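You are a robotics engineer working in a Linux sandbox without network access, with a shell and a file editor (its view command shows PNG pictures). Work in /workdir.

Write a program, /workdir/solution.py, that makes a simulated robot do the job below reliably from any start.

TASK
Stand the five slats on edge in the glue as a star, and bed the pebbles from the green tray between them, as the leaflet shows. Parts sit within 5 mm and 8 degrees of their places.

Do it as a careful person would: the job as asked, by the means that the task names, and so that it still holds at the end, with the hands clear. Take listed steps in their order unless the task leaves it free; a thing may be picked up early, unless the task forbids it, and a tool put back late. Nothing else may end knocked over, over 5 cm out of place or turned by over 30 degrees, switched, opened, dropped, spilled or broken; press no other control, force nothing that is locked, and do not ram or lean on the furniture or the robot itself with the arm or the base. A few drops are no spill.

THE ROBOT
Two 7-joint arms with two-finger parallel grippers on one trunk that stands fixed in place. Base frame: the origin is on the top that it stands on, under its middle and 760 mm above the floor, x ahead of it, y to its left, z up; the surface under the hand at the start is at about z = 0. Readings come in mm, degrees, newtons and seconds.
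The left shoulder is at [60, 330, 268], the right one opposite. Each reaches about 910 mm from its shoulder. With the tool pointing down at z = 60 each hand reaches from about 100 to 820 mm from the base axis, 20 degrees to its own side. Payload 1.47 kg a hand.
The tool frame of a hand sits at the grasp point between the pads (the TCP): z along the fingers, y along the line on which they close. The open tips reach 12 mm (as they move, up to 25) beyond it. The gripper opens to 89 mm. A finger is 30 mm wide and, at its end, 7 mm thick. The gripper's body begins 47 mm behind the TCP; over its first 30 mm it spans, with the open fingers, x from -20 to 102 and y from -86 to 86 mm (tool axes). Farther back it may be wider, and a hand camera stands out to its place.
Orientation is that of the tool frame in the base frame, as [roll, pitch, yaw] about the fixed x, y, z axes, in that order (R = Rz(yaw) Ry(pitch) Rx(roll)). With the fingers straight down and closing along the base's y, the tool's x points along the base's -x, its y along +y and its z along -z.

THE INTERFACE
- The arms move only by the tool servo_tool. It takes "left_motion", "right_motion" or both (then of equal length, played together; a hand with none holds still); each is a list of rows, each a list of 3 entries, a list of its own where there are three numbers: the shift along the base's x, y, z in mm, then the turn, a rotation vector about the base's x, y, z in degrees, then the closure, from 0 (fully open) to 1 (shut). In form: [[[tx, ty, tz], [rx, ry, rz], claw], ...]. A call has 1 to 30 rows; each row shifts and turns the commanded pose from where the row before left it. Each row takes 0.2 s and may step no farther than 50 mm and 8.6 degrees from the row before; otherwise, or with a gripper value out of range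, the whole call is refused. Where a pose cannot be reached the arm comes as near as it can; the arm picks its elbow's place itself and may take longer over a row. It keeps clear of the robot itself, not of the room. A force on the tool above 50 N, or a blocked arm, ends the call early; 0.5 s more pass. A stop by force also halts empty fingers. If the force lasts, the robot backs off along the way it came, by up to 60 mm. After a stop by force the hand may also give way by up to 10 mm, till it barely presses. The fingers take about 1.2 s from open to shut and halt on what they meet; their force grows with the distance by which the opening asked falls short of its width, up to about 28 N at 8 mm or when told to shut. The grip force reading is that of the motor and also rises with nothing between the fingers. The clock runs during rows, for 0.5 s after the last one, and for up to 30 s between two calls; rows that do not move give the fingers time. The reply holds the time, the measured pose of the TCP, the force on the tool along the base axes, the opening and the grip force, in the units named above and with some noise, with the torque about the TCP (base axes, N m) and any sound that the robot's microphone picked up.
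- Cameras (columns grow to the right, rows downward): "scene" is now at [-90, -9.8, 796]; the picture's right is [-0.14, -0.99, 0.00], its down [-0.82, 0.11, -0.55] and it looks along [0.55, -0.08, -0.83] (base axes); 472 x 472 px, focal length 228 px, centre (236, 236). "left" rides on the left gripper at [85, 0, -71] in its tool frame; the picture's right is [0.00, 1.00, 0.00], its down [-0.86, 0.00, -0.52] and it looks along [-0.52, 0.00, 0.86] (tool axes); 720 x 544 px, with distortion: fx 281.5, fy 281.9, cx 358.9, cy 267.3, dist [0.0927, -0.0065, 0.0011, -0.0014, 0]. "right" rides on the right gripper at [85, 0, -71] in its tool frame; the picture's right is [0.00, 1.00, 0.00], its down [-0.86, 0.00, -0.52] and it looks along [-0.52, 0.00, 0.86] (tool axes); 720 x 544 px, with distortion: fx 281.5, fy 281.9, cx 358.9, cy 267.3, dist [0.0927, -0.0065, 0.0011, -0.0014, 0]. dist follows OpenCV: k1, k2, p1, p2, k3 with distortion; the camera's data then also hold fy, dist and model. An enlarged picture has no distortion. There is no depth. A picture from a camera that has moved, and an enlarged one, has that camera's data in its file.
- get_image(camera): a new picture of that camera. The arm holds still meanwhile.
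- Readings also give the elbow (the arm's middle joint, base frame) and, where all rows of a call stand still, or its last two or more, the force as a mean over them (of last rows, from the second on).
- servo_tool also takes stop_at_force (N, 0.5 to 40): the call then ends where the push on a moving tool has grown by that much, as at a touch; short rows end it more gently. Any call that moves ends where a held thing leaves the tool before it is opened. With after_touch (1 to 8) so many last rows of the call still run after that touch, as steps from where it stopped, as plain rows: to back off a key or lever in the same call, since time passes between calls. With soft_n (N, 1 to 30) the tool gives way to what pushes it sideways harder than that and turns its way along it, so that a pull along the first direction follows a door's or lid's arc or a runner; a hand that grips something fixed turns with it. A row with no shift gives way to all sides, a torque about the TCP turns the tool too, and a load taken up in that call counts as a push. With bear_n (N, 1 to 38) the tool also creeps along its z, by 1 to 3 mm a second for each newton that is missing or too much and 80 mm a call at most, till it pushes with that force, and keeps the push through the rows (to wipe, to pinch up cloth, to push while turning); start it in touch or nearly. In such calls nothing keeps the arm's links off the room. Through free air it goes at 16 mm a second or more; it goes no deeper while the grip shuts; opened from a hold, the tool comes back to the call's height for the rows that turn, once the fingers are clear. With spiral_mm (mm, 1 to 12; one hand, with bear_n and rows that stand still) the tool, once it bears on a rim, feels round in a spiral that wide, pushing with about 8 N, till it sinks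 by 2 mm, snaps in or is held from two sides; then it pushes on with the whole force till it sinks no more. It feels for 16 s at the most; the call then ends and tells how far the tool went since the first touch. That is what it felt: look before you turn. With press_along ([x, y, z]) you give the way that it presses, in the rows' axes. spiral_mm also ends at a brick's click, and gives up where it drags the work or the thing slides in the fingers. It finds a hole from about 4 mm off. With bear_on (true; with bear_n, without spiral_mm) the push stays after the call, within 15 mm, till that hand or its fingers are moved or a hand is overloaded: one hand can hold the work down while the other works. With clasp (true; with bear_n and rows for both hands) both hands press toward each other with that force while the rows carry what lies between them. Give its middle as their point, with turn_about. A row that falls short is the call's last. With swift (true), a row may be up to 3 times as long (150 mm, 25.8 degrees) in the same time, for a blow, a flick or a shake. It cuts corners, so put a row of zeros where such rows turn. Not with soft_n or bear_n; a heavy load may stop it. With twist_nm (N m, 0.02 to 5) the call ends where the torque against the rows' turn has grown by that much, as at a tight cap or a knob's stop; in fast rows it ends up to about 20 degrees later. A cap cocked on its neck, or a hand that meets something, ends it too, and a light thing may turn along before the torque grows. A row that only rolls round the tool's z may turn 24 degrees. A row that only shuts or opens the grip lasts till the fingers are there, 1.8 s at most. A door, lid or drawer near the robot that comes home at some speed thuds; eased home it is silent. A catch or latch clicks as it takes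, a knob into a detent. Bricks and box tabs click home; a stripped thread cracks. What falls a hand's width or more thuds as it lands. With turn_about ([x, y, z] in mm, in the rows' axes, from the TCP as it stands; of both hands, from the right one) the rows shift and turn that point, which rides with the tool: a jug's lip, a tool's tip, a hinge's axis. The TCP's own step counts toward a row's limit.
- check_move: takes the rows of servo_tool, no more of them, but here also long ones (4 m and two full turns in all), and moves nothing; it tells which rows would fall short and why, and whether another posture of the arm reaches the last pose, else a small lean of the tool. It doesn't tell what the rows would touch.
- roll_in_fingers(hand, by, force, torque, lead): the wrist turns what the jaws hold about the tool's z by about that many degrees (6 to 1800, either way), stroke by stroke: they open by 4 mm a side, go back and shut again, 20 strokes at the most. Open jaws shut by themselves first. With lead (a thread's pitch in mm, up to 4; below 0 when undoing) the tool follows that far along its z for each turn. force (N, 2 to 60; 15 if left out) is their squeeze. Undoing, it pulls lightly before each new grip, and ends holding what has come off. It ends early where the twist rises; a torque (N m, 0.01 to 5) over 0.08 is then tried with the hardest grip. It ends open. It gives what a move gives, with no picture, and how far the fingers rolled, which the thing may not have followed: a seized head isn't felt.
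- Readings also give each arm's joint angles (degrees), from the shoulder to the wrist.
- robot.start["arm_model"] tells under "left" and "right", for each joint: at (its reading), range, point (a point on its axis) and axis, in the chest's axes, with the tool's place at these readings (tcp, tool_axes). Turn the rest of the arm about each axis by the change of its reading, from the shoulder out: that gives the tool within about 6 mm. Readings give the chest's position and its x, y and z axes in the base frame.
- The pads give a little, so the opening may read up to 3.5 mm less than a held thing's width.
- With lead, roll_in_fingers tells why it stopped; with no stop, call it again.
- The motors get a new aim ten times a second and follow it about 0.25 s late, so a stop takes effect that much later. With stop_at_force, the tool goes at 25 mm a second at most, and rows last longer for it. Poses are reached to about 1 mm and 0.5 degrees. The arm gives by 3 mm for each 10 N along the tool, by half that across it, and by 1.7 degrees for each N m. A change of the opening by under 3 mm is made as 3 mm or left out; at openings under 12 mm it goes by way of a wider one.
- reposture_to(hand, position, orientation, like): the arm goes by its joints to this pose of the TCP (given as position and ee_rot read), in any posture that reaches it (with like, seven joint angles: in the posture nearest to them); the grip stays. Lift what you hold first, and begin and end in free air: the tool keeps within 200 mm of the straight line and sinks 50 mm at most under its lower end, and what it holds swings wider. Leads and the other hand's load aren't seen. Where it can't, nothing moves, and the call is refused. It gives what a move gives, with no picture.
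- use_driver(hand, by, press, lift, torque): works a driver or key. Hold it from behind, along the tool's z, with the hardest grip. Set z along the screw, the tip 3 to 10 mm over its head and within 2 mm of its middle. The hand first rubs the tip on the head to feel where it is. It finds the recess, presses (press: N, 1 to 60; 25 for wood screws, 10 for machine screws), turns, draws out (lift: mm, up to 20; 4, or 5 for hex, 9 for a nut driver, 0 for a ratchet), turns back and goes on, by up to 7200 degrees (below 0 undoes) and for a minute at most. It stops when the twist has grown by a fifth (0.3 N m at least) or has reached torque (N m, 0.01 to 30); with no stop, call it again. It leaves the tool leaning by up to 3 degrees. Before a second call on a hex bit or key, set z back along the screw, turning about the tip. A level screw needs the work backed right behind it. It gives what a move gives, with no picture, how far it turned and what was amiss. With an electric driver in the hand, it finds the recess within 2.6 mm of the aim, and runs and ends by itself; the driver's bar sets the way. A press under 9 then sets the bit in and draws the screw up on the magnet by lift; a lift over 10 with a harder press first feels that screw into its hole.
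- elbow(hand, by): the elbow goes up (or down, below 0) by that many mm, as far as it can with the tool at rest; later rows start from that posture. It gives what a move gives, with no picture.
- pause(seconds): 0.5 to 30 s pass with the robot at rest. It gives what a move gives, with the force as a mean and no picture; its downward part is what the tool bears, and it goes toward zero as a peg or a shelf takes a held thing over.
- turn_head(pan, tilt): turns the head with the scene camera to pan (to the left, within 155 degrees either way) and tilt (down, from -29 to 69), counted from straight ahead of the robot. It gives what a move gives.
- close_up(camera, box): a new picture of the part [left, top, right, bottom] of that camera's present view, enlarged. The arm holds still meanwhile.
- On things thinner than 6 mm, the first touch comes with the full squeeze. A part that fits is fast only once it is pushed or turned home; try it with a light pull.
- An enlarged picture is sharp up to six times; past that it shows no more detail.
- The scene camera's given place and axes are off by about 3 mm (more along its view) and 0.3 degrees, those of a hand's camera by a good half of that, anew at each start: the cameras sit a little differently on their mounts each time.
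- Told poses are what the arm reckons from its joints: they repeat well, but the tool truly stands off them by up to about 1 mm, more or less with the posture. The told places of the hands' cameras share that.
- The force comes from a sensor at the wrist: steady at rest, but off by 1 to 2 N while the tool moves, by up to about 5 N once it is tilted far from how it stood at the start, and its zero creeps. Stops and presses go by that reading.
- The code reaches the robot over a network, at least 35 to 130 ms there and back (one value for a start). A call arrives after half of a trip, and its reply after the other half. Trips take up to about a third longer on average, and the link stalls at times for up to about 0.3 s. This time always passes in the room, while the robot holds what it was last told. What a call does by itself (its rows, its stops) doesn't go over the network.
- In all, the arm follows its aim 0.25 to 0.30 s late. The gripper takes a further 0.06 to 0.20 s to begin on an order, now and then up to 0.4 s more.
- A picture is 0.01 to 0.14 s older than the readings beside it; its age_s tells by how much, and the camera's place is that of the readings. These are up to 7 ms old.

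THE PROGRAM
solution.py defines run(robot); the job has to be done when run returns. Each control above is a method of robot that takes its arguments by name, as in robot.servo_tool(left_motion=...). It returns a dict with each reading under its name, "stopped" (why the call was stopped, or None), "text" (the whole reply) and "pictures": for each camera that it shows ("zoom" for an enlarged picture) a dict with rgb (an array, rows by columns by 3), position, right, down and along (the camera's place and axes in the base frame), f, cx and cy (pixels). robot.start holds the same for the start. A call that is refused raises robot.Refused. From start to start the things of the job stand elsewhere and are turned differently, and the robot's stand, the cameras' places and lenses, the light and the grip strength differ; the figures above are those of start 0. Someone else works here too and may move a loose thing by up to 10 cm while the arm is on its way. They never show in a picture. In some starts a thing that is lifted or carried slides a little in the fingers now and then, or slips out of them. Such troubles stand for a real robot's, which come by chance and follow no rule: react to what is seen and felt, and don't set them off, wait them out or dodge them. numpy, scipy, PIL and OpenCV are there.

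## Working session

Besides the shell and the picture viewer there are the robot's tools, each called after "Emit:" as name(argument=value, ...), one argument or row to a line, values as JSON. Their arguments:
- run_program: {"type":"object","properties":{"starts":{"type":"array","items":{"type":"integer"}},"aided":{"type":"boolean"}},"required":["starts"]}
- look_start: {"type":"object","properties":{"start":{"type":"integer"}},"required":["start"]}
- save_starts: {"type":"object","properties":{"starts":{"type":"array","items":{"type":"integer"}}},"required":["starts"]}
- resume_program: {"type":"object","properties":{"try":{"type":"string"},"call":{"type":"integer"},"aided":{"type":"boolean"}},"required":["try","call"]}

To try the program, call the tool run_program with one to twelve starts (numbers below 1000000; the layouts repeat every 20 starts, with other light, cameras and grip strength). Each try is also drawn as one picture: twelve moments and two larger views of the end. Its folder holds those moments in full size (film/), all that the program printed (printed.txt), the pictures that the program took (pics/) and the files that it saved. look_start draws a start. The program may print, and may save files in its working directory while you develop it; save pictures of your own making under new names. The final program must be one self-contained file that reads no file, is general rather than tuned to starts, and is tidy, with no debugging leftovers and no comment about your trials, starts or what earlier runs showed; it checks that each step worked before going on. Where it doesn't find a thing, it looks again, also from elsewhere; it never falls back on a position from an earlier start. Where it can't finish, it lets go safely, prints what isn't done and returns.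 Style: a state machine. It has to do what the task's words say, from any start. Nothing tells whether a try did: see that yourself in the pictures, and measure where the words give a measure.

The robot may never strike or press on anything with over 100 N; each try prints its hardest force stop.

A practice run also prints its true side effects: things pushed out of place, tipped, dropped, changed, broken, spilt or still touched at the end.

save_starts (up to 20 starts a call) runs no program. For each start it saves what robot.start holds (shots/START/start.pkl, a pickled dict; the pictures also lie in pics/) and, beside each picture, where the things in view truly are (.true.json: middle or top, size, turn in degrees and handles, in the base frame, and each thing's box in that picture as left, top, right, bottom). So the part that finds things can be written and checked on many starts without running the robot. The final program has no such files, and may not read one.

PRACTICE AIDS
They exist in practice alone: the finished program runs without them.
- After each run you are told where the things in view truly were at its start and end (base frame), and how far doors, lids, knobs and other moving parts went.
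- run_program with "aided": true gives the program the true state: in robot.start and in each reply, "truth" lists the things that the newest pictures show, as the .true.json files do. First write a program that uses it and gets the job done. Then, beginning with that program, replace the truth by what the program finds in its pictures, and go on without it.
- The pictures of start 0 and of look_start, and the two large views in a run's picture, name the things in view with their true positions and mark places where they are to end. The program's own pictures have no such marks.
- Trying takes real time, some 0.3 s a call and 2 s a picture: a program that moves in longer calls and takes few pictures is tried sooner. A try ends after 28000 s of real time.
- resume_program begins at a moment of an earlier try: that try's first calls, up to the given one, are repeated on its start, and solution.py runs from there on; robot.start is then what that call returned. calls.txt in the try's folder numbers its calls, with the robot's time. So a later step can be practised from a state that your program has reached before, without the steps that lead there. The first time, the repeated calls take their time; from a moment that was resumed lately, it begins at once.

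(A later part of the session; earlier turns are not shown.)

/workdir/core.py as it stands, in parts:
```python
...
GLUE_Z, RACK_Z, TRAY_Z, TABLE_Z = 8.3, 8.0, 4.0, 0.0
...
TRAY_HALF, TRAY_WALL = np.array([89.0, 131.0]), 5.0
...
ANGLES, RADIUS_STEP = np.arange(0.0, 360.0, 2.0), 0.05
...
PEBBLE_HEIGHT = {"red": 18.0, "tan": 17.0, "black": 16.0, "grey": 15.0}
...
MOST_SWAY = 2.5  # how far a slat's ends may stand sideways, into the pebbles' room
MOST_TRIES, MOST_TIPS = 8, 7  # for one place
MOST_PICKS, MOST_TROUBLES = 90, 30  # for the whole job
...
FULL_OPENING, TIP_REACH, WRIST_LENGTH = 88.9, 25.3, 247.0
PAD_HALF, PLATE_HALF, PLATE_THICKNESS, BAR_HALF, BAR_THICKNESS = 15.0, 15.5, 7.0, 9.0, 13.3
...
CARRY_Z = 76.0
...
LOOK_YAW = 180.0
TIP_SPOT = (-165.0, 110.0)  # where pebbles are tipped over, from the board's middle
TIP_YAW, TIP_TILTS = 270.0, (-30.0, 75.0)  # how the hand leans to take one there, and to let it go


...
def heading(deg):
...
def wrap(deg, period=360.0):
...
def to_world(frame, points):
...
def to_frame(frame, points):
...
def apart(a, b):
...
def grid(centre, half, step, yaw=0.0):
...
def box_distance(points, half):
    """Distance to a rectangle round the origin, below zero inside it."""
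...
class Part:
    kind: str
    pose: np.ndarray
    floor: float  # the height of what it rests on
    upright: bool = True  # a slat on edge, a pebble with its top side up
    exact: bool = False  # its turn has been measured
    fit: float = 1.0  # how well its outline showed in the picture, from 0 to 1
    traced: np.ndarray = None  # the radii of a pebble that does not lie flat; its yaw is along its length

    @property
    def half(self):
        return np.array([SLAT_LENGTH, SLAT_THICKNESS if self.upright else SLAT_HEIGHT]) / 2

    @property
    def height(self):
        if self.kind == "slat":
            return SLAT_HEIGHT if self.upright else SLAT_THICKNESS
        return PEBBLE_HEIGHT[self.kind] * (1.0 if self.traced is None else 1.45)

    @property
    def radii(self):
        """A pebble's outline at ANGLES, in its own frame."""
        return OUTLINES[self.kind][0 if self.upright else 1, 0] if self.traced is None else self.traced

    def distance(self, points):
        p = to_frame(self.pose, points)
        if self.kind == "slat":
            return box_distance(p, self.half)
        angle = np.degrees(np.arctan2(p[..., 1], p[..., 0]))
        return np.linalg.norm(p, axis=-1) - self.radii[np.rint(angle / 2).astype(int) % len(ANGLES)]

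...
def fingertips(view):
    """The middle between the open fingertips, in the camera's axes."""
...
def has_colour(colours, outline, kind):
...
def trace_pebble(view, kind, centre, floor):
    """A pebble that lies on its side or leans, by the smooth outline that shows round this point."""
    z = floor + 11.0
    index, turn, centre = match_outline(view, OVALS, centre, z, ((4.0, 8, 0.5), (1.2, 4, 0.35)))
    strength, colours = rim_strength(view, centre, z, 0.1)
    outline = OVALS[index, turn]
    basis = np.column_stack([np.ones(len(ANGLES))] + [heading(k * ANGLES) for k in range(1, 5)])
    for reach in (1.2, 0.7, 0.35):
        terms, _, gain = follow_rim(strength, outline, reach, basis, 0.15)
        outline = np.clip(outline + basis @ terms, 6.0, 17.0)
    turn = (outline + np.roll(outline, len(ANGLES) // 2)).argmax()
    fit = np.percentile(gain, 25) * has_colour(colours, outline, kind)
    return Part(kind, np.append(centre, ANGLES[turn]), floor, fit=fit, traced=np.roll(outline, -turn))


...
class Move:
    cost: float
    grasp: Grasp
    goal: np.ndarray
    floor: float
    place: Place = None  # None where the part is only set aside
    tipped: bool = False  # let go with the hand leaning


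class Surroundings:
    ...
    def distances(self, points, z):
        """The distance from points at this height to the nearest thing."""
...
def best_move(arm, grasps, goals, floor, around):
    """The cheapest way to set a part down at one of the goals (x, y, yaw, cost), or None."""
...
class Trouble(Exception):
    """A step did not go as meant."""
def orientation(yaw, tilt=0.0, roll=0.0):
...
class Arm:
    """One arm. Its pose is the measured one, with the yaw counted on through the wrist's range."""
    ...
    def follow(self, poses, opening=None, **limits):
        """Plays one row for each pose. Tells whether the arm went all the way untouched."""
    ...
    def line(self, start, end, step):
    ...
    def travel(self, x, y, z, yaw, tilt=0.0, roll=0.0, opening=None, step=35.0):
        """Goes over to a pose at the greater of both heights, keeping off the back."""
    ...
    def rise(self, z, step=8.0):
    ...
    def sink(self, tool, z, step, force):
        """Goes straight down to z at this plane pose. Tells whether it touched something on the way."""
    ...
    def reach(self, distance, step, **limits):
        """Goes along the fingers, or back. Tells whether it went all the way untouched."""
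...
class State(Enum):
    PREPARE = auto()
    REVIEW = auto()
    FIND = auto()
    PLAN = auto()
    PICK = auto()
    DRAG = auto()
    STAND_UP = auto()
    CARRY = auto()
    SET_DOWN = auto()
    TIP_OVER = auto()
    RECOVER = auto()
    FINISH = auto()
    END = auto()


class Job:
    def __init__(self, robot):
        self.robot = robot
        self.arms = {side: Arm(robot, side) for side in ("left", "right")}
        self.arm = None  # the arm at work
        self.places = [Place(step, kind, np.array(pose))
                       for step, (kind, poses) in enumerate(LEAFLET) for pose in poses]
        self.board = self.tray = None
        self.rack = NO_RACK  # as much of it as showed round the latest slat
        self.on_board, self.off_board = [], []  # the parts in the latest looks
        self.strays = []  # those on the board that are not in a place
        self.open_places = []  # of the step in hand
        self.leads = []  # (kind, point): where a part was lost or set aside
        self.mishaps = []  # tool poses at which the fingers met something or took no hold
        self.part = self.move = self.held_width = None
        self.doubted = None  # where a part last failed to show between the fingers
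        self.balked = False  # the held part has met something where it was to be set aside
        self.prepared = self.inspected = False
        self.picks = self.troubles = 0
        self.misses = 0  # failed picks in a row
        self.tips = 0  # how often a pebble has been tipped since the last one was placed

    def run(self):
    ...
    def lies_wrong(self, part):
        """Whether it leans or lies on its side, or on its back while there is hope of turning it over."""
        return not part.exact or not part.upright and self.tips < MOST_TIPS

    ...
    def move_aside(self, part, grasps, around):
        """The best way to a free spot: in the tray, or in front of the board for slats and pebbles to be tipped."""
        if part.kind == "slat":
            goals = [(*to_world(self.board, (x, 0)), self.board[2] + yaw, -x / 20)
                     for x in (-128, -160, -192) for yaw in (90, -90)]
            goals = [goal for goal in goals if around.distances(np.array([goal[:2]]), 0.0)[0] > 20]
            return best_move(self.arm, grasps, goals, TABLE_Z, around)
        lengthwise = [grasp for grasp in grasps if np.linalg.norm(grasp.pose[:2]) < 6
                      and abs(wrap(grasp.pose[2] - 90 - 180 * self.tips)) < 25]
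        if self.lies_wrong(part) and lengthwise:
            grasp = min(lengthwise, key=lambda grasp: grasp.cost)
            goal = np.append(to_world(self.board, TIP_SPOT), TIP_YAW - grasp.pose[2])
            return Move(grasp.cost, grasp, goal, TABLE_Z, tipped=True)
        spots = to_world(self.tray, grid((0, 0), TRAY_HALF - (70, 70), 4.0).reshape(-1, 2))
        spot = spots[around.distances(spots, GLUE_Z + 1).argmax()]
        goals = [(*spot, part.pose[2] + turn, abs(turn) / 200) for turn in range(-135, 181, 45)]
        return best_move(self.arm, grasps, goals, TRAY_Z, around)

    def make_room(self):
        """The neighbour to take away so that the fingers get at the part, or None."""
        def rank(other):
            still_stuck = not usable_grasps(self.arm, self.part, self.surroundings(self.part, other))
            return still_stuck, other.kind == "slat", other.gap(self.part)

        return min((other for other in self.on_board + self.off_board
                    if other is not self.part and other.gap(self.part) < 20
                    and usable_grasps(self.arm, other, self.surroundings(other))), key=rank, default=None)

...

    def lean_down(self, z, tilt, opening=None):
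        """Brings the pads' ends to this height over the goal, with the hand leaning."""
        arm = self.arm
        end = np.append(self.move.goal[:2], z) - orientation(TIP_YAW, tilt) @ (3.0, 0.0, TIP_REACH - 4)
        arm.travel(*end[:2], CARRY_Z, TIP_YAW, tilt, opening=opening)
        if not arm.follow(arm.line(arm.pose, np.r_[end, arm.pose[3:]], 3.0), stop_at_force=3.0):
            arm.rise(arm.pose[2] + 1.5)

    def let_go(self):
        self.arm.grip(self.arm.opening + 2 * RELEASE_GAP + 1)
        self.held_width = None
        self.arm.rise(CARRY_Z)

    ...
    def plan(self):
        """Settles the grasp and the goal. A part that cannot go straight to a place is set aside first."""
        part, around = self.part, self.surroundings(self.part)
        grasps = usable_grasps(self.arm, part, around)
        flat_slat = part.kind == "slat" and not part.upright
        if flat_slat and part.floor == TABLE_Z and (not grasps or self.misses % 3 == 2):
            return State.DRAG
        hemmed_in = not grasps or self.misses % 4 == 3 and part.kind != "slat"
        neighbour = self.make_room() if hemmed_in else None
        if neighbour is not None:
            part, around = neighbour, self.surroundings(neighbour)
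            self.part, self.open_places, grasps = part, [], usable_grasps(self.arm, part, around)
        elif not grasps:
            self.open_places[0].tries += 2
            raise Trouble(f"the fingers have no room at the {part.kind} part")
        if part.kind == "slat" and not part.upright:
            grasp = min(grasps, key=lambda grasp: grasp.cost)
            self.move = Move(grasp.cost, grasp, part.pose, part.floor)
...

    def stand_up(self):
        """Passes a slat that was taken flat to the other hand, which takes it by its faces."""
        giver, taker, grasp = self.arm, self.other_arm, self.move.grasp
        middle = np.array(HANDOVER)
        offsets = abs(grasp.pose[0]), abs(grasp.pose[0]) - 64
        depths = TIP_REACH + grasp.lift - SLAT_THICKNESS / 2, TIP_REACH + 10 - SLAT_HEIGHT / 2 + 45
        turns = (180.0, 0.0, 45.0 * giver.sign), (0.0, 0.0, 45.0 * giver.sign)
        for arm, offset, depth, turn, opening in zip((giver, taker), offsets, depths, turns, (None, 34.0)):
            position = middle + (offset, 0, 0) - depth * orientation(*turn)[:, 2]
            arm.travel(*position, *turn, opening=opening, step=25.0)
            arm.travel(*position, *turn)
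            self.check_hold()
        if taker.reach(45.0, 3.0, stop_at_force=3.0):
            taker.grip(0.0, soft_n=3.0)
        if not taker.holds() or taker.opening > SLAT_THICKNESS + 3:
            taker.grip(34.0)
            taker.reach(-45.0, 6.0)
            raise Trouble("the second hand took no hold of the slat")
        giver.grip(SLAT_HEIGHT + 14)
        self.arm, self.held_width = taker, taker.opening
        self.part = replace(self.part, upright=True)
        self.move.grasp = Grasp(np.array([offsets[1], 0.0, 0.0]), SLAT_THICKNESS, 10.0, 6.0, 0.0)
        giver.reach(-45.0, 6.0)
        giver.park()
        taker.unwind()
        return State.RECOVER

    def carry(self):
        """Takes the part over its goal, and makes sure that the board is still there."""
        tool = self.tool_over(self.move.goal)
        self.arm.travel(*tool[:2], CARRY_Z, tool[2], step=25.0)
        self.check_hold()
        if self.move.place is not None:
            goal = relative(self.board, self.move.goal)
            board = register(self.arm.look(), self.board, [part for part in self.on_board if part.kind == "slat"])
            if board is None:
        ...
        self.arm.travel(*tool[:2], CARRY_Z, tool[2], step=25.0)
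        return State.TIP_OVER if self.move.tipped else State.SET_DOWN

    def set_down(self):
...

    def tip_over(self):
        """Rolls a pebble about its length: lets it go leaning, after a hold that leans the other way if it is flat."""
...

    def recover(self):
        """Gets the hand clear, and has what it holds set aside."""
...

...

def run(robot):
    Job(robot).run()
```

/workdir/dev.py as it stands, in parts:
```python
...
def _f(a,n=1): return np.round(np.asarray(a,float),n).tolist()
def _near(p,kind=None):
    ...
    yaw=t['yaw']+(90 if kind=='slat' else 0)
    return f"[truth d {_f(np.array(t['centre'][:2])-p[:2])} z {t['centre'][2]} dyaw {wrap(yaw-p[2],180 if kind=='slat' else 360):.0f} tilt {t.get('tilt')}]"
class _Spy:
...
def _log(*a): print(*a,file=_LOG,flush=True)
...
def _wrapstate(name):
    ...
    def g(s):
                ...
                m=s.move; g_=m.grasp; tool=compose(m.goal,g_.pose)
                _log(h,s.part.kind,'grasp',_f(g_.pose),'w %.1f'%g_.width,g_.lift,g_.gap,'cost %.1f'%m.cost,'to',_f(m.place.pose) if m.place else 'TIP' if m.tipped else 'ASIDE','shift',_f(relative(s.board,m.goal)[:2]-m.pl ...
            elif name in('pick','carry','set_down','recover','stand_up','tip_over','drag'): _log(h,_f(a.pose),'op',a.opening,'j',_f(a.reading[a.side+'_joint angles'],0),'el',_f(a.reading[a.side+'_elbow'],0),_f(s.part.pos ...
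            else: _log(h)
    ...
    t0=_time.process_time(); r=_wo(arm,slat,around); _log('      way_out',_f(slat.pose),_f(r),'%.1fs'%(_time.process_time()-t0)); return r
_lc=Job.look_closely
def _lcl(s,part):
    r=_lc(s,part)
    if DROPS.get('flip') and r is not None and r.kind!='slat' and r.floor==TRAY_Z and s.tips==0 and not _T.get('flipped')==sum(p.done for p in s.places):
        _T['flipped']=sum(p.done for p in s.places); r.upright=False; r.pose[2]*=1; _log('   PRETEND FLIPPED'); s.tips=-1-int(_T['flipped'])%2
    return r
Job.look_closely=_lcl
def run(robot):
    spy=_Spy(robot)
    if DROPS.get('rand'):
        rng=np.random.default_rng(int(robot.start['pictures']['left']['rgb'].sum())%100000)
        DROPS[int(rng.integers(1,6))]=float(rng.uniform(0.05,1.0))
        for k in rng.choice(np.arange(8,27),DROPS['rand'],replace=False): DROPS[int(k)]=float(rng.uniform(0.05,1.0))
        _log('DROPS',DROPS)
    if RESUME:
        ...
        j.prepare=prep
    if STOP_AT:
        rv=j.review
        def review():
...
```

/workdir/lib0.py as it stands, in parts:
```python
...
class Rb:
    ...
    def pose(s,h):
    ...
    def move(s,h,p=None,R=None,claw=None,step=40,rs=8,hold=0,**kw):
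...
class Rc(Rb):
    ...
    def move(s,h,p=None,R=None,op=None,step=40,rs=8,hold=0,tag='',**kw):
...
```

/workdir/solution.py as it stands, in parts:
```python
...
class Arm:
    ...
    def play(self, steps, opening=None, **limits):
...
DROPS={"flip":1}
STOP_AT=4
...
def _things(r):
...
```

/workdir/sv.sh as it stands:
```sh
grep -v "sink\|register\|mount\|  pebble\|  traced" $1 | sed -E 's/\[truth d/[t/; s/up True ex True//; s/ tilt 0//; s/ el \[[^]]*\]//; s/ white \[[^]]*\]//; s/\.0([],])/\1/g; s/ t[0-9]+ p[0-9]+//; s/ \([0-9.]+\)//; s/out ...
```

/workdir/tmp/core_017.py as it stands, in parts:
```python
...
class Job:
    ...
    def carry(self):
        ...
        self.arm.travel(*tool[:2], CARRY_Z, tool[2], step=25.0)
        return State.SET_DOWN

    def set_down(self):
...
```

```bash
cd /workdir && python - <<'EOF'
import re
s=open('core.py').read()
def rep(a,b,n=1):
    global s
    assert s.count(a)==n,(a,s.count(a))
    s=s.replace(a,b)
rep('''TIP_SPOT = (-165.0, 110.0)  # where pebbles are tipped over, from the board's middle
TIP_YAW, TIP_TILTS = 270.0, (-30.0, 75.0)  # how the hand leans to take one there, and to let it go
''','''ROLL_SPOTS = [(-160.0, y) for y in (0.0, 50.0, -50.0)]  # where pebbles are turned over, in the board's frame
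ROLL_OPENING = 8.0  # the fingertips ride on a pebble's back like two rails
''')
rep("MOST_TRIES, MOST_TIPS = 8, 7","MOST_TRIES, MOST_ROLLS = 8, 7")
rep('''    tipped: bool = False  # let go with the hand leaning
''','')
rep("    TIP_OVER = auto()\n","")
rep("    DRAG = auto()\n","    DRAG = auto()\n    ROLL = auto()\n")
rep("self.tips = 0  # how often a pebble has been tipped since the last one was placed","self.rolls = 0  # how often a pebble has been rolled since the last one was placed")
rep("self.tips < MOST_TIPS","self.rolls < MOST_ROLLS")
rep("            self.tips = 0\n","            self.rolls = 0\n")
rep('''    def distance(self, points):
        p = to_frame(self.pose, points)
''','''    @property
    def length_angle(self):
        """The way along which a pebble is longest, in its own frame."""
        return ANGLES[(self.radii + np.roll(self.radii, len(ANGLES) // 2)).argmax()]

    def distance(self, points):
        p = to_frame(self.pose, points)
''')
rep('''    turn = (outline + np.roll(outline, len(ANGLES) // 2)).argmax()
    fit = np.percentile(gain, 25) * has_colour(colours, outline, kind)
    return Part(kind, np.append(centre, ANGLES[turn]), floor, fit=fit, traced=np.roll(outline, -turn))
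''','''    fit = np.percentile(gain, 25) * has_colour(colours, outline, kind)
    return Part(kind, np.append(centre, 0.0), floor, fit=fit, traced=outline)
''')
rep("# the radii of a pebble that does not lie flat; its yaw is along its length","# the radii of a pebble that does not lie flat")
rep("for slats and pebbles to be tipped","for slats and pebbles to be rolled")
a=s.index("        lengthwise = [grasp for grasp"); b=s.index("        spots = to_world(self.tray, grid((0, 0), TRAY_HALF - (70")
s=s[:a]+'''        if self.lies_wrong(part):
            spots = to_world(self.board, ROLL_SPOTS)
            spot = spots[around.distances(spots, 0.0).argmax()]
            goals = [(*spot, self.board[2] - part.length_angle + flip, 0.0) for flip in (0, 180)]
            return best_move(self.arm, grasps, goals, TABLE_Z, around)
'''+s[b:]
a=s.index("    def lean_down("); b=s.index("    def let_go(")
s=s[:a]+s[b:]
rep('''            return State.DRAG
''','''            return State.DRAG
        if part.kind != "slat" and self.lies_wrong(part) and self.may_roll(part, around):
            return State.ROLL
''')
rep('''    def make_room(self):''','''    def may_roll(self, pebble, around):
        """Whether a pebble lies in the open in front of the board."""
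        return (min(apart(pebble.pose, spot) for spot in to_world(self.board, ROLL_SPOTS)) < 30
                and around.distances(pebble.pose[None, :2], 0.0)[0] > 45)

    def make_room(self):''')
rep("        return State.TIP_OVER if self.move.tipped else State.SET_DOWN\n","        return State.SET_DOWN\n")
a=s.index("    def tip_over("); b=s.index("    def recover(")
s=s[:a]+s[b:]
rep('''    def stand_up(self):''','''    def roll(self):
        """Rolls a pebble about its length under the fingertips: off its side, or from its back onto its belly."""
        arm, pebble = self.arm, self.part
        way = pebble.pose[2] + pebble.length_angle + 90
        if heading(way) @ (to_world(self.board, ROLL_SPOTS[0]) - pebble.pose[:2]) < 0:
            way += 180
        tool = np.append(pebble.pose[:2] - (PAD_HALF - 4) * heading(way), 90 + way % 180)
        tool[2] = 90 + (way - 90) % 180
        self.picks += 1
        self.rolls += 1
        self.leads.append((pebble.kind, pebble.pose[:2]))
        arm.travel(*tool[:2], CARRY_Z, tool[2], opening=ROLL_OPENING)
        if not arm.sink(tool, TIP_REACH + 9, 2.5, 2.5):
            raise Trouble(f"the fingertips did not meet the {pebble.kind} pebble")
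        flat = arm.pose[2] - TIP_REACH < PEBBLE_HEIGHT[pebble.kind] + 1
        stroke = PEBBLE_HEIGHT[pebble.kind] * (2.8 if flat else 1.2)
        arm.follow(arm.line(arm.pose, arm.pose + np.r_[stroke * heading(way), 0, 0, 0, 0], 2.0), bear_n=4.0)
        arm.rise(arm.pose[2] + 6, 1.5)
        arm.rise(CARRY_Z)
        return State.REVIEW

    def stand_up(self):''')
rep('''        tool = np.append(pebble.pose[:2] - (PAD_HALF - 4) * heading(way), 90 + way % 180)
        tool[2] = 90 + (way - 90) % 180
''','''        tool = np.append(pebble.pose[:2] - (PAD_HALF - 4) * heading(way), LOOK_YAW + wrap(way, 180))
''')
open('core.py','w').write(s)
d=open('dev.py').read()
d=d.replace("'TIP' if m.tipped else 'ASIDE'","'ASIDE'").replace("'tip_over'","'roll'")
a=d.index("_lc=Job.look_closely"); b=d.index("def run(robot):")
d=d[:a]+'''_lc=Job.look_closely
def _lcl(s,part):
    r=_lc(s,part)
    if DROPS.get('flip') and r is not None and r.kind!='slat' and r.floor!=GLUE_Z and s.rolls==0 and r.exact:
        r.upright=False; _log('   PRETEND FLIPPED')
    return r
Job.look_closely=_lcl
_follow=Arm.follow
def _fo(s,poses,opening=None,**kw):
    p=s.pose.copy(); r=_follow(s,poses,opening,**kw)
    if 'bear_n' in kw: _log('      bear',_f(p),'->',_f(s.pose),s.reading[s.side+'_force'],'op',s.opening)
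    return r
Arm.follow=_fo
'''+d[b:]
d=d.replace("    if STOP_AT:\n","""    if DROPS.get('only'):
        keep=[j.places[k] for k in DROPS['only']]; j.places=keep
    if STOP_AT:
""")
open('dev.py','w').write(d)
EOF
python mk.py resume=028:right 'drops={"flip":1,"only":[0,1,2,3,4,5,7,11,15]}' && python -c "import solution"
```

```text
(no output)
```

Emit:
resume_program(
  try="028_start64",
  call=143,
  aided=true,
)

```text
start 64: the program ran to its end; ended at 802 s after 283 calls; force stops 0; side effects: none; picture: runs/029_start64/film.png
truly, at the start (base frame, mm): painted slat middle [312.0, 267.0, 19.0], turned -83.0 degrees; painted slat middle [317.0, 227.0, 19.0], turned -83.0 degrees; painted slat middle [321.0, 187.0, 19.0], turned -83.0 degrees; painted slat middle [326.0, 147.0, 19.0], turned -83.0 degrees; painted slat middle [331.0, 108.0, 19.0], turned -83.0 degrees; oval pebble middle [504.0, -254.0, 13.0], turned -5.0 degrees; oval pebble middle [450.0, -403.0, 13.0], turned 4.0 degrees; oval pebble middle [509.0, -402.0, 12.0], turned -11.0 degrees; oval pebble middle [395.0, -302.0, 12.0], turned -10.0 degrees; oval pebble middle [509.0, -349.0, 12.0], turned -10.0 degrees; oval pebble middle [396.0, -201.0, 12.0], turned 4.0 degrees; oval pebble middle [508.0, -202.0, 12.0], turned -23.0 degrees; oval pebble middle [393.0, -253.0, 12.0], turned -20.0 degrees; oval pebble middle [396.0, -403.0, 12.0], turned -15.0 degrees; oval pebble middle [449.0, -303.0, 12.0], turned 12.0 degrees; oval pebble middle [448.0, -253.0, 12.0], turned 16.0 degrees
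truly, at the end (base frame, mm): painted slat middle [307.0, -85.0, 19.0], turned -50.0 degrees; painted slat middle [411.0, -82.0, 19.0], turned -126.0 degrees; painted slat middle [305.0, -8.0, 19.0], turned -126.0 degrees; painted slat middle [410.0, -6.0, 19.0], turned -50.0 degrees; painted slat middle [358.0, -46.0, 19.0], turned 2.0 degrees; oval pebble middle [450.0, -403.0, 13.0], turned 4.0 degrees; oval pebble middle [395.0, -302.0, 12.0], turned -10.0 degrees; oval pebble middle [432.0, -23.0, 17.0], turned -109.0 degrees; oval pebble middle [379.0, -3.0, 16.0], turned -103.0 degrees; oval pebble middle [396.0, -403.0, 12.0], turned -15.0 degrees; oval pebble middle [449.0, -303.0, 12.0], turned 12.0 degrees; oval pebble middle [448.0, -253.0, 12.0], turned 16.0 degrees; oval pebble middle [403.0, 18.0, 16.0], turned -142.0 degrees; oval pebble middle [396.0, -350.0, 12.0], turned -5.0 degrees; speckled round pebble middle [313.0, -443.0, 10.0], turned -109.0 degrees; large speckled angular pebble middle [312.0, -470.0, 9.0], turned 99.0 degrees
truly, parts that move: blower dial turns from 0 (shut) to 100 (open) degrees: 0 at the start, 0 to 0 on the way, 0 at the end
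ROLL: the right arm was stopped as it rose: None
The star is complete.
```

```bash
cd /workdir && grep -v "register\|mount" runs/029_start64/log.txt | sed -E 's/\[truth d/[t/; s/ el \[[^]]*\]//; s/ white \[[^]]*\]//; s/\.0([],])/\1/g; s/ t[0-9]+ p[0-9]+//; s/ j \[[^]]*\]//' | grep -v "review\|carry\| pick \|set_down\|sink to 2[0-9]\.\|sink to 3[0-35-9]\|sink to 4" | cut -c1-170 | head -120
```

```text
      pebble red ([503.9, -252.9, -5.4], True, True, 1.0) [t [0.1, -1.1] z 13.0 dyaw 0 tilt 0]
   PRETEND FLIPPED
17 find (1.8) red [503.9, -252.9, -5.4] 4.0 False of 14 [t [0.1, -1.1] z 13.0 dyaw 0 tilt 0]
17 plan (0.2) red grasp [-0.4, -0.1, 100] w 28.9 4.5 4.0 cost 0.1 to ASIDE shift [198.6, -49.5, 167.5] room 39.1
      pebble red ([504, -253.7, -2.4], True, False, 0.62) [t [0, -0.3] z 13.0 dyaw -3 tilt 0]
      pebble red ([199.3, -48.2, 165.5], True, True, 1.0) [t [-0.3, 1.2] z 9.0 dyaw 0 tilt 1]
   PRETEND FLIPPED
39 find (1.0) red [199.3, -48.2, 165.5] 0.0 False of 14 [t [-0.3, 1.2] z 9.0 dyaw 0 tilt 1]
39 plan (0.1)
      sink to 34.3 True z 42.2 off [0.3, -0, 0.3] F [0.1, -0.4, 0.9] op 8.2
      bear [199.7, -37.2, 42.2, 269.8, 0.1, 0] -> [199.4, -86.4, 35.8, 269.8, 0.1, 0] [0, -0.3, 0.7] op 8.2
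44 roll (0.0) [199, -87, 76.5, 269.8, 0.1, 0] op 8.2 
      pebble red ([200.2, -50.4, 166.6], True, True, 1.0) [t [-0.2, 0.4] z 9.0 dyaw 0 tilt 1]
50 find (1.1) red [200.2, -50.4, 166.6] 0.0 True of 14 [t [-0.2, 0.4] z 9.0 dyaw 0 tilt 1]
50 plan (0.7) red grasp [12, -0.5, 0] w 24.1 4.5 4.0 cost 1.4 to [42.6, 0, 0] shift [0.6, 0.9] room 1.2
      pebble red ([200.6, -50.3, 171.3], True, False, 0.99) [t [-0.6, 0.3] z 9.0 dyaw -4 tilt 1]
      pebble red ([401.7, -43, 2], True, True, 0.99) [t [0.3, -1] z 17.0 dyaw 0 tilt 0]
       red [42.6, 0, 0] err [0.7, 1.3, 0.5] 1.5 up True ex True [t [0.1, -0.9] z 17.0 dyaw 0 tilt 0]
      pebble tan ([396.8, -200.7, 4.5], True, True, 0.93) [t [-0.8, -0.3] z 12.0 dyaw -1 tilt 0]
   PRETEND FLIPPED
76 find (1.6) tan [396.8, -200.7, 4.5] 4.0 False of 13 [t [-0.8, -0.3] z 12.0 dyaw -1 tilt 0]
76 plan (0.2) tan grasp [-0.4, -0, 95] w 28.9 4.5 4.0 cost 0.0 to ASIDE shift [198.6, -49.6, -4.5] room 40.7
      pebble tan ([396.9, -201.7, 4.7], True, False, 0.74) [t [-0.9, 0.7] z 12.0 dyaw -1 tilt 0]
      pebble tan ([198.8, -48.6, -3.7], True, True, 0.95) [t [-0.8, 0.6] z 8.0 dyaw -1 tilt 1]
   PRETEND FLIPPED
97 find (1.3) tan [198.8, -48.6, -3.7] 0.0 False of 13 [t [-0.8, 0.6] z 8.0 dyaw -1 tilt 1]
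97 plan (0.1)
      sink to 34.3 True z 41.6 off [0.4, 0.2, 0.1] F [0.1, -0.2, 1.1] op 8.2
      bear [198.8, -37.4, 41.6, 92.4, 0.1, 0.1] -> [201.6, -85.5, 47.2, 92.3, -0.1, 0.1] [0, 0.2, 2.7] op 8.2
102 roll (0.0) [200.5, -85.7, 76.7, 92.3, 0, 0.1] op 8.2 
      pebble tan ([197.4, -72.5, 169.5], True, False, 0.14) [t [-0.4, -2.5] z 11.0 dyaw -168 tilt 116]
      traced tan [198.1, -73.9, 0] fit 0.86 r 9.6 14.1 [t [-1.1, -1.1] z 11.0 dyaw 2 tilt 116]
109 find (1.0) tan [198.1, -73.9, 0] 0.0 True of 13 [t [-1.1, -1.1] z 11.0 dyaw 2 tilt 116]
109 plan (0.1)
      sink to 34.3 True z 47.2 off [0.7, 0.5, 0] F [0.1, -0.4, 1.1] op 8.2
      bear [198.8, -84.4, 47.2, 90, 0, -0.2] -> [198.8, -63.8, 45.2, 90, 0, -0.1] [0.1, 0, 3.2] op 8.2
114 roll (0.0) [198.1, -63.7, 76.3, 90, -0.1, -0.2] op 8.2 
      pebble tan ([197.9, -63.5, 172.7], False, False, 0.11) [t [0.1, -1.5] z 12.0 dyaw -162 tilt 66]
      traced tan [198.4, -64.6, 0] fit 0.88 r 10.2 14.9 [t [-0.4, -0.4] z 12.0 dyaw 11 tilt 66]
120 find (1.5) tan [198.4, -64.6, 0] 0.0 True of 13 [t [-0.4, -0.4] z 12.0 dyaw 11 tilt 66]
120 plan (0.1)
      sink to 34.3 True z 45.4 off [0.2, 0.2, 0.2] F [0.5, -0.2, 1.1] op 7.0
      bear [199, -75.4, 45.4, 92.2, -0.1, -0.1] -> [197.6, -54.7, 41.6, 92.2, 0, -0.1] [0.4, -0.8, 1.9] op 7.0
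125 roll (0.0) [197.4, -55.2, 75.7, 92.2, -0.1, -0.2] op 7.0 
      pebble tan ([197.7, -52.7, 11.8], True, True, 0.95) [t [-0.7, -0.3] z 8.0 dyaw -1 tilt 1]
131 find (1.2) tan [197.7, -52.7, 11.8] 0.0 True of 13 [t [-0.7, -0.3] z 8.0 dyaw -1 tilt 1]
131 plan (0.7) tan grasp [-0.4, 7, 90] w 28.8 4.5 4.0 cost 0.3 to [75.2, 19.8, -110] shift [0, 0] room 2.0
      pebble tan ([198, -53.8, 15.2], True, False, 0.36) [t [-1, 0.8] z 8.0 dyaw -4 tilt 1]
      pebble tan ([431.8, -23, -109], True, True, 0.71) [t [0.2, -0] z 17.0 dyaw -0 tilt 0]
       tan [75.2, 19.8, -110] err [-1.2, 0.5, -0.6] 1.3 up True ex True [t [0.1, -0.1] z 17.0 dyaw -0 tilt 0]
      pebble black ([393.4, -253.1, -20.2], True, True, 0.9) [t [-0.4, 0.1] z 12.0 dyaw 0 tilt 0]
   PRETEND FLIPPED
157 find (1.8) black [393.4, -253.1, -20.2] 4.0 False of 12 [t [-0.4, 0.1] z 12.0 dyaw 0 tilt 0]
157 plan (0.2) black grasp [-0, -0.3, 175] w 20.9 4.5 4.0 cost 0.0 to ASIDE shift [198.6, -49.7, 1.6] room 46.2
      pebble black ([393.5, -252.9, -18.7], True, False, 0.56) [t [-0.5, -0.1] z 12.0 dyaw -1 tilt 0]
      pebble black ([198.4, -50.7, 2.1], True, True, 0.97) [t [-0.4, 0.7] z 8.0 dyaw -0 tilt 1]
   PRETEND FLIPPED
179 find (1.4) black [198.4, -50.7, 2.1] 0.0 False of 12 [t [-0.4, 0.7] z 8.0 dyaw -0 tilt 1]
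179 plan (0.1)
      sink to 34.3 True z 40.8 off [0.9, -0.2, -0.3] F [0, 0.4, 1] op 7.4
      bear [199.7, -61.9, 40.8, 91.8, 0, 0.1] -> [196.8, -17.5, 40.5, 91.8, 0, 0.1] [0.4, -1.4, 4.2] op 7.4
184 roll (0.0) [196.6, -18.2, 75.6, 92.2, -0.1, 0] op 7.4 
      pebble black ([196.3, -10, 2.9], True, True, 0.97) [t [-0.3, 0] z 8.0 dyaw 0 tilt 1]
191 find (1.0) black [196.3, -10, 2.9] 0.0 True of 12 [t [-0.3, 0] z 8.0 dyaw 0 tilt 1]
191 plan (1.1) black grasp [-14.9, 1.8, 175] w 20.9 4.5 4.0 cost 6.0 to [20.3, 42.6, -104.5] shift [1.1, -0] room -0.3
      pebble black ([196.5, -10.1, 5], True, False, 0.85) [t [-0.5, 0.1] z 8.0 dyaw -2 tilt 1]
      pebble black ([378.6, -2.7, -103], True, True, 0.95) [t [0.4, -0.3] z 16.0 dyaw 0 tilt 0]
       black [20.3, 42.6, -104.5] err [1.2, -0.3, 0] 1.2 up True ex True [t [0, -0.4] z 16.0 dyaw 0 tilt 0]
      pebble grey ([451.5, -201.6, 17.7], True, True, 0.81) [t [0.5, -0.4] z 12.0 dyaw 1 tilt 0]
   PRETEND FLIPPED
216 find (1.7) grey [451.5, -201.6, 17.7] 4.0 False of 11 [t [0.5, -0.4] z 12.0 dyaw 1 tilt 0]
216 plan (0.2) grey grasp [0.1, -0.1, 70] w 23.0 4.5 4.0 cost 0.0 to ASIDE shift [198.7, -49.6, -154.5] room 42.6
      pebble grey ([451.4, -200.8, 17], True, True, 0.33) [t [0.6, -1.2] z 12.0 dyaw 2 tilt 0]
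      pebble grey ([198.9, -48.4, -156.2], True, True, 0.79) [t [0.1, -0.6] z 8.0 dyaw 1 tilt 1]
   PRETEND FLIPPED
238 find (1.1) grey [198.9, -48.4, -156.2] 0.0 False of 11 [t [0.1, -0.6] z 8.0 dyaw 1 tilt 1]
238 plan (0.2)
      sink to 34.3 True z 39.6 off [-0.1, 0.4, -0] F [-0.2, 0.2, 0.6] op 8.2
      bear [198.8, -37, 39.6, 269.8, -0.1, -0.3] -> [199.9, -76.2, 41.5, 269.9, 0.3, -0.2] [-0.6, 2.7, 5.4] op 8.2
242 roll (0.0) [198.5, -79, 44.6, 269.9, -0.1, -0.1] op 8.2 
!! ROLL: the right arm was stopped as it rose: None
245 recover (0.0) [199, -78.9, 76.2, 269.9, -0.1, -0.1] op 12.1 
      pebble grey ([200.3, -80.5, -155.2], True, True, 0.71) [t [-0.3, -0.5] z 8.0 dyaw 1 tilt 1]
252 find (1.1) grey [200.3, -80.5, -155.2] 0.0 True of 11 [t [-0.3, -0.5] z 8.0 dyaw 1 tilt 1]
252 plan (0.7) grey grasp [-5.7, -8.2, 415] w 22.0 4.5 4.0 cost 1.1 to [45.5, 60.8, -144.5] shift [0.6, 0.9] room 1.6
      pebble grey ([200, -81.7, -159.9], True, False, 0.28) [t [-0, 0.7] z 8.0 dyaw 6 tilt 1]
      pebble grey ([403.5, 18.1, -143], True, True, 0.82) [t [-0.5, -0.1] z 16.0 dyaw 1 tilt 0]
       grey [45.5, 60.8, -144.5] err [1.2, 1.8, -0.1] 2.2 up True ex True [t [-0.6, -0] z 16.0 dyaw 1 tilt 0]
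      pebble red ([401.4, -43.6, 2], True, True, 0.99) [t [0.6, -0.4] z 17.0 dyaw 0 tilt 0]
      pebble black ([378.7, -2.9, -102.9], True, True, 0.95) [t [0.3, -0.1] z 16.0 dyaw -0 tilt 0]
      pebble tan ([432, -23.5, -108.8], True, True, 0.74) [t [-0, 0.5] z 17.0 dyaw -0 tilt 0]
      pebble grey ([403.7, 18, -143.1], True, True, 0.83) [t [-0.7, 0] z 16.0 dyaw 1 tilt 0]
       slat [0, 0, 90] err [0.2, -0, 0.7] 0.2 up True ex True [t [-0.6, -0.3] z 19.0 dyaw -0 tilt 0]
       slat [50.1, 37.6, 38] err [2.2, 1.2, 0.4] 2.5 up True ex True [t [0.2, -0.5] z 19.0 dyaw 0 tilt 0]
       slat [-50.1, 37.6, -38] err [-1.4, 1.6, 0.4] 2.1 up True ex True [t [-1, -0.2] z 19.0 dyaw 0 tilt 0]
       slat [50.1, -37.6, -38] err [2.2, 0.1, 0.1] 2.2 up True ex True [t [-0.7, -0.1] z 19.0 dyaw 0 tilt 0]
       slat [-50.1, -37.6, 38] err [-1.3, -0.3, 0.3] 1.4 up True ex True [t [-1, -0.1] z 19.0 dyaw 0 tilt 0]
       red [42.6, 0, 0] err [0.8, 1.2, 0.5] 1.5 up True ex True [t [0.2, -0.7] z 17.0 dyaw 0 tilt 0]
       tan [75.2, 19.8, -110] err [-1.2, 0.6, -0.3] 1.4 up True ex True [t [0.1, 0.3] z 17.0 dyaw -0 tilt 0]
       black [20.3, 42.6, -104.5] err [1.2, -0.4, 0.2] 1.2 up True ex True [t [0.2, -0.1] z 16.0 dyaw -0 tilt 0]
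       grey [45.5, 60.8, -144.5] err [1.2, 1.8, -0.1] 2.1 up True ex True [t [-0.5, -0.1] z 16.0 dyaw 1 tilt 0]
!! The star is complete.
283 finish (0.0)
```

```bash
cd /workdir && python - <<'EOF'
s=open('core.py').read()
def rep(a,b,n=1):
    global s
    assert s.count(a)==n,(a,s.count(a))
    s=s.replace(a,b)
rep('''ROLL_SPOTS = [(-160.0, y) for y in (0.0, 50.0, -50.0)]  # where pebbles are turned over, in the board's frame
ROLL_OPENING = 8.0  # the fingertips ride on a pebble's back like two rails
''','''ROLL_LANE, ROLL_LANE_HALF = np.array([-165.0, 10.0]), (25.0, 65.0)  # where pebbles are rolled, in the board's frame
ROLL_OPENING, ROLL_TILT = 10.0, 15.0  # the fingertips ride on a pebble's front shoulder like two rails
''')
rep("MOST_TRIES, MOST_ROLLS = 8, 7","MOST_TRIES, MOST_ROLLS = 8, 10")
rep('''        """The way along which a pebble is longest, in its own frame."""
        return ANGLES[(self.radii + np.roll(self.radii, len(ANGLES) // 2)).argmax()]
''','''        """The yaw of the line along which a pebble is longest."""
        x, y = self.radii @ heading(2 * ANGLES)
        return self.pose[2] + np.degrees(np.arctan2(y, x)) / 2
''')
rep("def length_angle","def lengthwise")
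a=s.index("            spots = to_world(self.board, ROLL_SPOTS)\n"); b=s.index("        spots = to_world(self.tray, grid((0, 0), TRAY_HALF - (70")
s=s[:a]+'''            spots = to_world(self.board, ROLL_LANE + [(0, -45), (0, 0), (0, 45)])
            spot = spots[around.distances(spots, 0.0).argmax()]
            turn = wrap(self.board[2] - part.lengthwise, 180)
            goals = [(*spot, part.pose[2] + turn + flip, flip / 90) for flip in (0, 180)]
            return best_move(self.arm, grasps, goals, TABLE_Z, around)
'''+s[b:]
a=s.index("    def may_roll("); b=s.index("    def make_room(")
s=s[:a]+'''    def may_roll(self, pebble, around):
        """Whether a pebble lies across the lane in front of the board, clear of others."""
        return (box_distance(to_frame(self.board, pebble.pose[:2]) - ROLL_LANE, ROLL_LANE_HALF) < 0
                and abs(wrap(pebble.lengthwise - self.board[2], 180)) < 40
                and around.distances(pebble.pose[None, :2], 0.0)[0] > 40)

'''+s[b:]
a=s.index("    def roll(self):"); b=s.index("    def stand_up(self):")
s=s[:a]+'''    def roll(self):
        """Rolls a pebble that lies on its side or its back along the lane, a quarter turn, under the fingertips."""
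        arm, pebble = self.arm, self.part
        way = self.board[2] + 90 + wrap(pebble.lengthwise - self.board[2], 180)
        height = PEBBLE_HEIGHT[pebble.kind]
        self.picks += 1
        self.rolls += 1
        self.leads.append((pebble.kind, pebble.pose[:2]))
        shoulder = np.append(pebble.pose[:2] + 4 * heading(way), height)
        start = shoulder + orientation(way, ROLL_TILT) @ (PAD_HALF - 3, 0, -TIP_REACH - 20)
        arm.travel(*start, way, ROLL_TILT, opening=ROLL_OPENING)
        if arm.reach(28.0, 2.0, stop_at_force=2.5):
            raise Trouble(f"the fingertips did not meet the {pebble.kind} pebble")
        arm.follow(arm.line(arm.pose, arm.pose + np.r_[2.1 * height * heading(way), 0, 0, 0, 0], 1.5), bear_n=4.0)
        arm.reach(-8.0, 1.5)
        arm.rise(CARRY_Z)
        return State.REVIEW

'''+s[b:]
open('core.py','w').write(s)
EOF
cat > sr.sh <<'EOF'
grep -v "register\|mount" $1 | sed -E 's/\[truth d/[t/; s/ el \[[^]]*\]//; s/ white \[[^]]*\]//; s/\.0([],])/\1/g; s/ t[0-9]+ p[0-9]+//; s/ j \[[^]]*\]//' | grep " find \|bear\|!!\|STOP\|ASIDE" | cut -c1-150
EOF
python mk.py resume=028:right 'drops={"flip":1,"only":[0,1,2,3,4,5,7,11,15]}' && python -c "import solution"
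```

```text
(no output)
```

Emit:
resume_program(
  try="028_start64",
  call=143,
  aided=true,
)

```text
start 64: the program ran to its end; ended at 791 s after 279 calls; force stops 0; side effects: none; picture: runs/030_start64/film.png
truly, at the start (base frame, mm): painted slat middle [312.0, 267.0, 19.0], turned -83.0 degrees; painted slat middle [317.0, 227.0, 19.0], turned -83.0 degrees; painted slat middle [321.0, 187.0, 19.0], turned -83.0 degrees; painted slat middle [326.0, 147.0, 19.0], turned -83.0 degrees; painted slat middle [331.0, 108.0, 19.0], turned -83.0 degrees; oval pebble middle [504.0, -254.0, 13.0], turned -5.0 degrees; oval pebble middle [450.0, -403.0, 13.0], turned 4.0 degrees; oval pebble middle [509.0, -402.0, 12.0], turned -11.0 degrees; oval pebble middle [395.0, -302.0, 12.0], turned -10.0 degrees; oval pebble middle [509.0, -349.0, 12.0], turned -10.0 degrees; oval pebble middle [396.0, -201.0, 12.0], turned 4.0 degrees; oval pebble middle [508.0, -202.0, 12.0], turned -23.0 degrees; oval pebble middle [393.0, -253.0, 12.0], turned -20.0 degrees; oval pebble middle [396.0, -403.0, 12.0], turned -15.0 degrees; oval pebble middle [449.0, -303.0, 12.0], turned 12.0 degrees; oval pebble middle [448.0, -253.0, 12.0], turned 16.0 degrees
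truly, at the end (base frame, mm): painted slat middle [307.0, -85.0, 19.0], turned -50.0 degrees; painted slat middle [411.0, -82.0, 19.0], turned -126.0 degrees; painted slat middle [305.0, -8.0, 19.0], turned -126.0 degrees; painted slat middle [409.0, -6.0, 19.0], turned -50.0 degrees; painted slat middle [357.0, -46.0, 19.0], turned 3.0 degrees; oval pebble middle [401.0, -44.0, 17.0], turned 3.0 degrees; oval pebble middle [450.0, -403.0, 13.0], turned 4.0 degrees; oval pebble middle [395.0, -302.0, 12.0], turned -10.0 degrees; oval pebble middle [433.0, -24.0, 17.0], turned -109.0 degrees; oval pebble middle [396.0, -403.0, 12.0], turned -15.0 degrees; oval pebble middle [449.0, -303.0, 12.0], turned 12.0 degrees; oval pebble middle [448.0, -253.0, 12.0], turned 16.0 degrees; oval pebble middle [402.0, 18.0, 16.0], turned -141.0 degrees; oval pebble middle [396.0, -350.0, 12.0], turned -5.0 degrees; speckled round pebble middle [313.0, -443.0, 10.0], turned -109.0 degrees; large speckled angular pebble middle [312.0, -470.0, 9.0], turned 99.0 degrees
truly, parts that move: blower dial turns from 0 (shut) to 100 (open) degrees: 0 at the start, 0 to 0 on the way, 0 at the end
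The star is complete.
```

```bash
cd /workdir && sh sr.sh runs/030_start64/log.txt
```

```text
17 find (2.0) red [503.2, -252.7, -5.4] 4.0 False of 14 [t [0.8, -1.3] z 13.0 dyaw 0 tilt 0]
17 plan (0.2) red grasp [-0.4, -0.1, 100] w 28.9 4.5 4.0 cost 0.1 to ASIDE shift [194.2, -84.5, -11.9] room 45.1
38 find (1.0) red [192.7, -85.4, -16.5] 0.0 False of 15 [t [0.3, -0.6] z 9.0 dyaw 0 tilt 0]
      bear [193.3, -86.3, 43.8, 87, 15.2, 0] -> [195.6, -50.5, 29.7, 87, 15.2, 0] [0.1, -0.3, 0.4] op 9.8
49 find (1.1) red [194, -85, -16.2] 0.0 True of 16 [t [-0, -1] z 9.0 dyaw 0 tilt 0]
75 find (1.7) tan [396.6, -200.3, 4.4] 4.0 False of 15 [t [-0.6, -0.7] z 12.0 dyaw -0 tilt 0]
75 plan (0.2) tan grasp [-0.4, -0, 95] w 28.9 4.5 4.0 cost 0.1 to ASIDE shift [194.2, -84.3, -4.4] room 45.7
97 find (0.9) tan [194.3, -84.4, -4.5] 0.0 False of 15 [t [-0.3, 0.4] z 8.0 dyaw -1 tilt 0]
      bear [193.7, -85.6, 42.1, 91.7, 15.2, 0.1] -> [193.8, -52.7, 30.4, 91.7, 15.1, -0] [0.3, 0.1, 0.5] op 10.1
108 find (1.4) tan [194.6, -83.6, -6.6] 0.0 True of 16 [t [-0.6, -0.4] z 8.0 dyaw -0 tilt 0]
130 find (0.0) tan [431.5, -22.8, -114.7] 8.3 True of 15 [t [0.5, -0.2] z 17.0 dyaw -0 tilt 0]
155 find (1.8) black [392.9, -252.9, -20.3] 4.0 False of 15 [t [0.1, -0.1] z 12.0 dyaw 0 tilt 0]
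155 plan (0.2) black grasp [-0, -0.3, 175] w 20.9 4.5 4.0 cost 0.0 to ASIDE shift [194, -84.9, 2.3] room 50.0
177 find (1.2) black [194.1, -85.6, 2] 0.0 False of 16 [t [-0.1, 0.6] z 8.0 dyaw -0 tilt 0]
      bear [194.3, -87.2, 41.5, 91.4, 14.9, 0.3] -> [193.9, -53.9, 33.8, 91.4, 14.9, 0.3] [-0.3, 1.1, 2.2] op 9.8
188 find (1.0) black [194.3, -85.1, 4.9] 0.0 True of 17 [t [-0.3, 0.1] z 8.0 dyaw 0 tilt 0]
215 find (1.5) grey [450.8, -201.5, 17.7] 4.0 False of 16 [t [1.2, -0.5] z 12.0 dyaw 1 tilt 0]
215 plan (0.1) grey grasp [-0.1, -0.2, 335] w 21.1 4.5 4.0 cost 0.0 to ASIDE shift [193.6, -85, 23.1] room 50.0
237 find (1.0) grey [193.2, -84.3, 22.7] 0.0 False of 16 [t [0.8, -0.7] z 8.0 dyaw 1 tilt 0]
      bear [194.3, -85.7, 41.1, 91.2, 15.2, -0.1] -> [194.3, -56.7, 34.6, 91.2, 15.3, -0.2] [-0.6, 0.3, 3] op 10.5
248 find (0.9) grey [194.5, -84, 21.1] 0.0 True of 16 [t [0.5, 0] z 8.0 dyaw 1 tilt 0]
!! The star is complete.
```

```bash
cd /workdir && grep -n "pebble\|sink\|roll" runs/030_start64/log.txt | sed -n 1,14p | cut -c1-160; cat > tmp/exp.py <<'EOF'

def _exp_roll(s):
    arm, pebble = s.arm, s.part
    def tr():
        r=s.robot.get_image(camera=arm.side); T=[t for t in _things(r) if 'pebble' in t['name']]
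        t=min(T,key=lambda t:apart(t['centre'],pos[0]),default=None)
        if t is None or apart(t['centre'],pos[0])>40: return None
        pos[0]=t['centre']; return t['centre'],t['yaw'],t.get('tilt')
    pos=[pebble.pose[:2]]
    way = s.board[2] + 90
    height = PEBBLE_HEIGHT[pebble.kind]
    for tilt,op,force in EXP:
        shoulder = np.append(np.array(pos[0][:2]) + (2+tilt/7) * heading(way), height)
        start = shoulder + orientation(way, tilt) @ (PAD_HALF - 3, 0, -TIP_REACH - 20)
        arm.travel(*start, way, tilt, opening=op)
        arm.reach(28.0, 2.0, stop_at_force=2.5)
        _log('EXP',pebble.kind,tilt,op,force,_f(arm.pose[:3]),tr())
        arm.play([np.zeros((2,3))]*4, bear_n=force, bear_on=True)
        for k in range(5):
            arm.play([(np.r_[1.25*heading(way),0],np.zeros(3))]*4, bear_n=force, bear_on=True)
            _log('EXP   ',_f(arm.pose[:3]),arm.reading[arm.side+'_force'],tr())
        arm.reach(-8.0, 1.5); arm.rise(CARRY_Z)
        _log('EXP  end',tr())
    raise SystemExit
Job.roll=_exp_roll
EXP=[(15,10,4.0),(8,10,4.0),(0,10,4.0),(8,16,4.0),(8,10,10.0),(8,0,10.0)]
EOF
python mk.py resume=028:right 'drops={"flip":1,"only":[0,1,2,3,4,11]}' && cat tmp/exp.py >> solution.py && python -c "import solution"
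```

```text
2:      pebble red ([503.2, -252.7, -5.4], True, True, 1.0) [truth d [0.8, -1.3] z 13.0 dyaw 0 tilt 0]
6:      pebble red ([504.8, -252.5, -69.3], False, False, 0.49) [truth d [-0.8, -1.5] z 13.0 dyaw 64 tilt 0]
7:      sink to 47.8 False z 48.1 off [-0.1, 0.5, -0.0] F [0.1, -0.1, 0.6] op 37.4
8:      sink to 33.8 False z 33.7 off [0.4, 0.2, -0.0] F [0.3, 0.0, 0.8] op 37.4
11:      sink to 32.8 False z 32.8 off [0.3, 0.2, -0.2] F [0.1, -0.2, 0.5] op 26.5
12:      sink to 26.8 True z 30.8 off [-0.6, 0.1, 0.3] F [0.1, -0.3, 0.9] op 26.5
15:      pebble red ([192.7, -85.4, -16.5], True, True, 1.0) [truth d [0.3, -0.6] z 9.0 dyaw 0 tilt 0]
20:43 t338 p12 roll (0.0) [195.2, -49.7, 75.3, 87.0, 15.2, 0.0] op 9.8 j [43.0, -4.0, 24.0, 148.0, -4.0, 50.0, 163.0] el [65.0, -296.0, 564.0] 
22:      pebble red ([194.0, -85.0, -16.2], True, True, 1.0) [truth d [-0.0, -1.0] z 9.0 dyaw 0 tilt 0]
25:      pebble red ([193.6, -85.0, -11.9], True, False, 0.99) [truth d [0.4, -1.0] z 9.0 dyaw -4 tilt 0]
26:      sink to 43.8 False z 44.3 off [-0.3, -0.1, 0.3] F [0.2, -0.2, 0.5] op 31.6
27:      sink to 29.8 False z 29.2 off [0.5, 0.6, -0.2] F [0.1, -0.2, 0.5] op 31.6
31:      sink to 41.1 False z 41.1 off [-0.1, -0.0, -0.1] F [0.1, -0.1, 0.5] op 23.8
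32:      sink to 35.1 True z 37.7 off [0.6, -0.0, -0.1] F [0.0, -0.2, 1.0] op 23.8
```

Emit:
resume_program(
  try="028_start64",
  call=143,
  aided=true,
)

```text
start 64: the program ran to its end; ended at 424 s after 140 calls; force stops 0; side effects: none; picture: runs/031_start64/film.png
truly, at the start (base frame, mm): painted slat middle [312.0, 267.0, 19.0], turned -83.0 degrees; painted slat middle [317.0, 227.0, 19.0], turned -83.0 degrees; painted slat middle [321.0, 187.0, 19.0], turned -83.0 degrees; painted slat middle [326.0, 147.0, 19.0], turned -83.0 degrees; painted slat middle [331.0, 108.0, 19.0], turned -83.0 degrees; oval pebble middle [504.0, -254.0, 13.0], turned -5.0 degrees; oval pebble middle [450.0, -403.0, 13.0], turned 4.0 degrees; oval pebble middle [509.0, -402.0, 12.0], turned -11.0 degrees; oval pebble middle [395.0, -302.0, 12.0], turned -10.0 degrees; oval pebble middle [509.0, -349.0, 12.0], turned -10.0 degrees; oval pebble middle [396.0, -201.0, 12.0], turned 4.0 degrees; oval pebble middle [508.0, -202.0, 12.0], turned -23.0 degrees; oval pebble middle [393.0, -253.0, 12.0], turned -20.0 degrees; oval pebble middle [396.0, -403.0, 12.0], turned -15.0 degrees; oval pebble middle [449.0, -303.0, 12.0], turned 12.0 degrees; oval pebble middle [448.0, -253.0, 12.0], turned 16.0 degrees
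truly, at the end (base frame, mm): painted slat middle [304.0, -62.0, 19.0], turned -62.0 degrees; painted slat middle [407.0, -80.0, 19.0], turned -138.0 degrees; painted slat middle [318.0, 14.0, 19.0], turned -138.0 degrees; painted slat middle [420.0, -4.0, 19.0], turned -61.0 degrees; painted slat middle [362.0, -34.0, 19.0], turned -10.0 degrees; oval pebble middle [189.0, -79.0, 8.0], turned -2.0 degrees; glue brush middle [240.0, -213.0, 4.0], turned 38.0 degrees; paper sheet middle [353.0, -36.0, 1.0], its own corners [[231.0, 96.0, 0.0], [186.0, -109.0, 1.0], [477.0, -169.0, 1.0], [520.0, 36.0, 0.0]], 100% lying open; glued panel middle [362.0, -31.0, 4.0], turned -100.0 degrees; lid middle [480.0, 450.0, 46.0], turned -90.0 degrees; bare panel middle [315.0, 400.0, 4.0], turned -88.0 degrees; lid middle [480.0, 360.0, 46.0], turned -90.0 degrees; unpainted slat middle [280.0, 550.0, 4.0], turned -89.0 degrees; black paint pot middle [480.0, 450.0, 24.0], turned -90.0 degrees; paint brush middle [185.0, 449.0, 4.0], turned 88.0 degrees; red paint pot middle [480.0, 360.0, 24.0], turned -90.0 degrees
```

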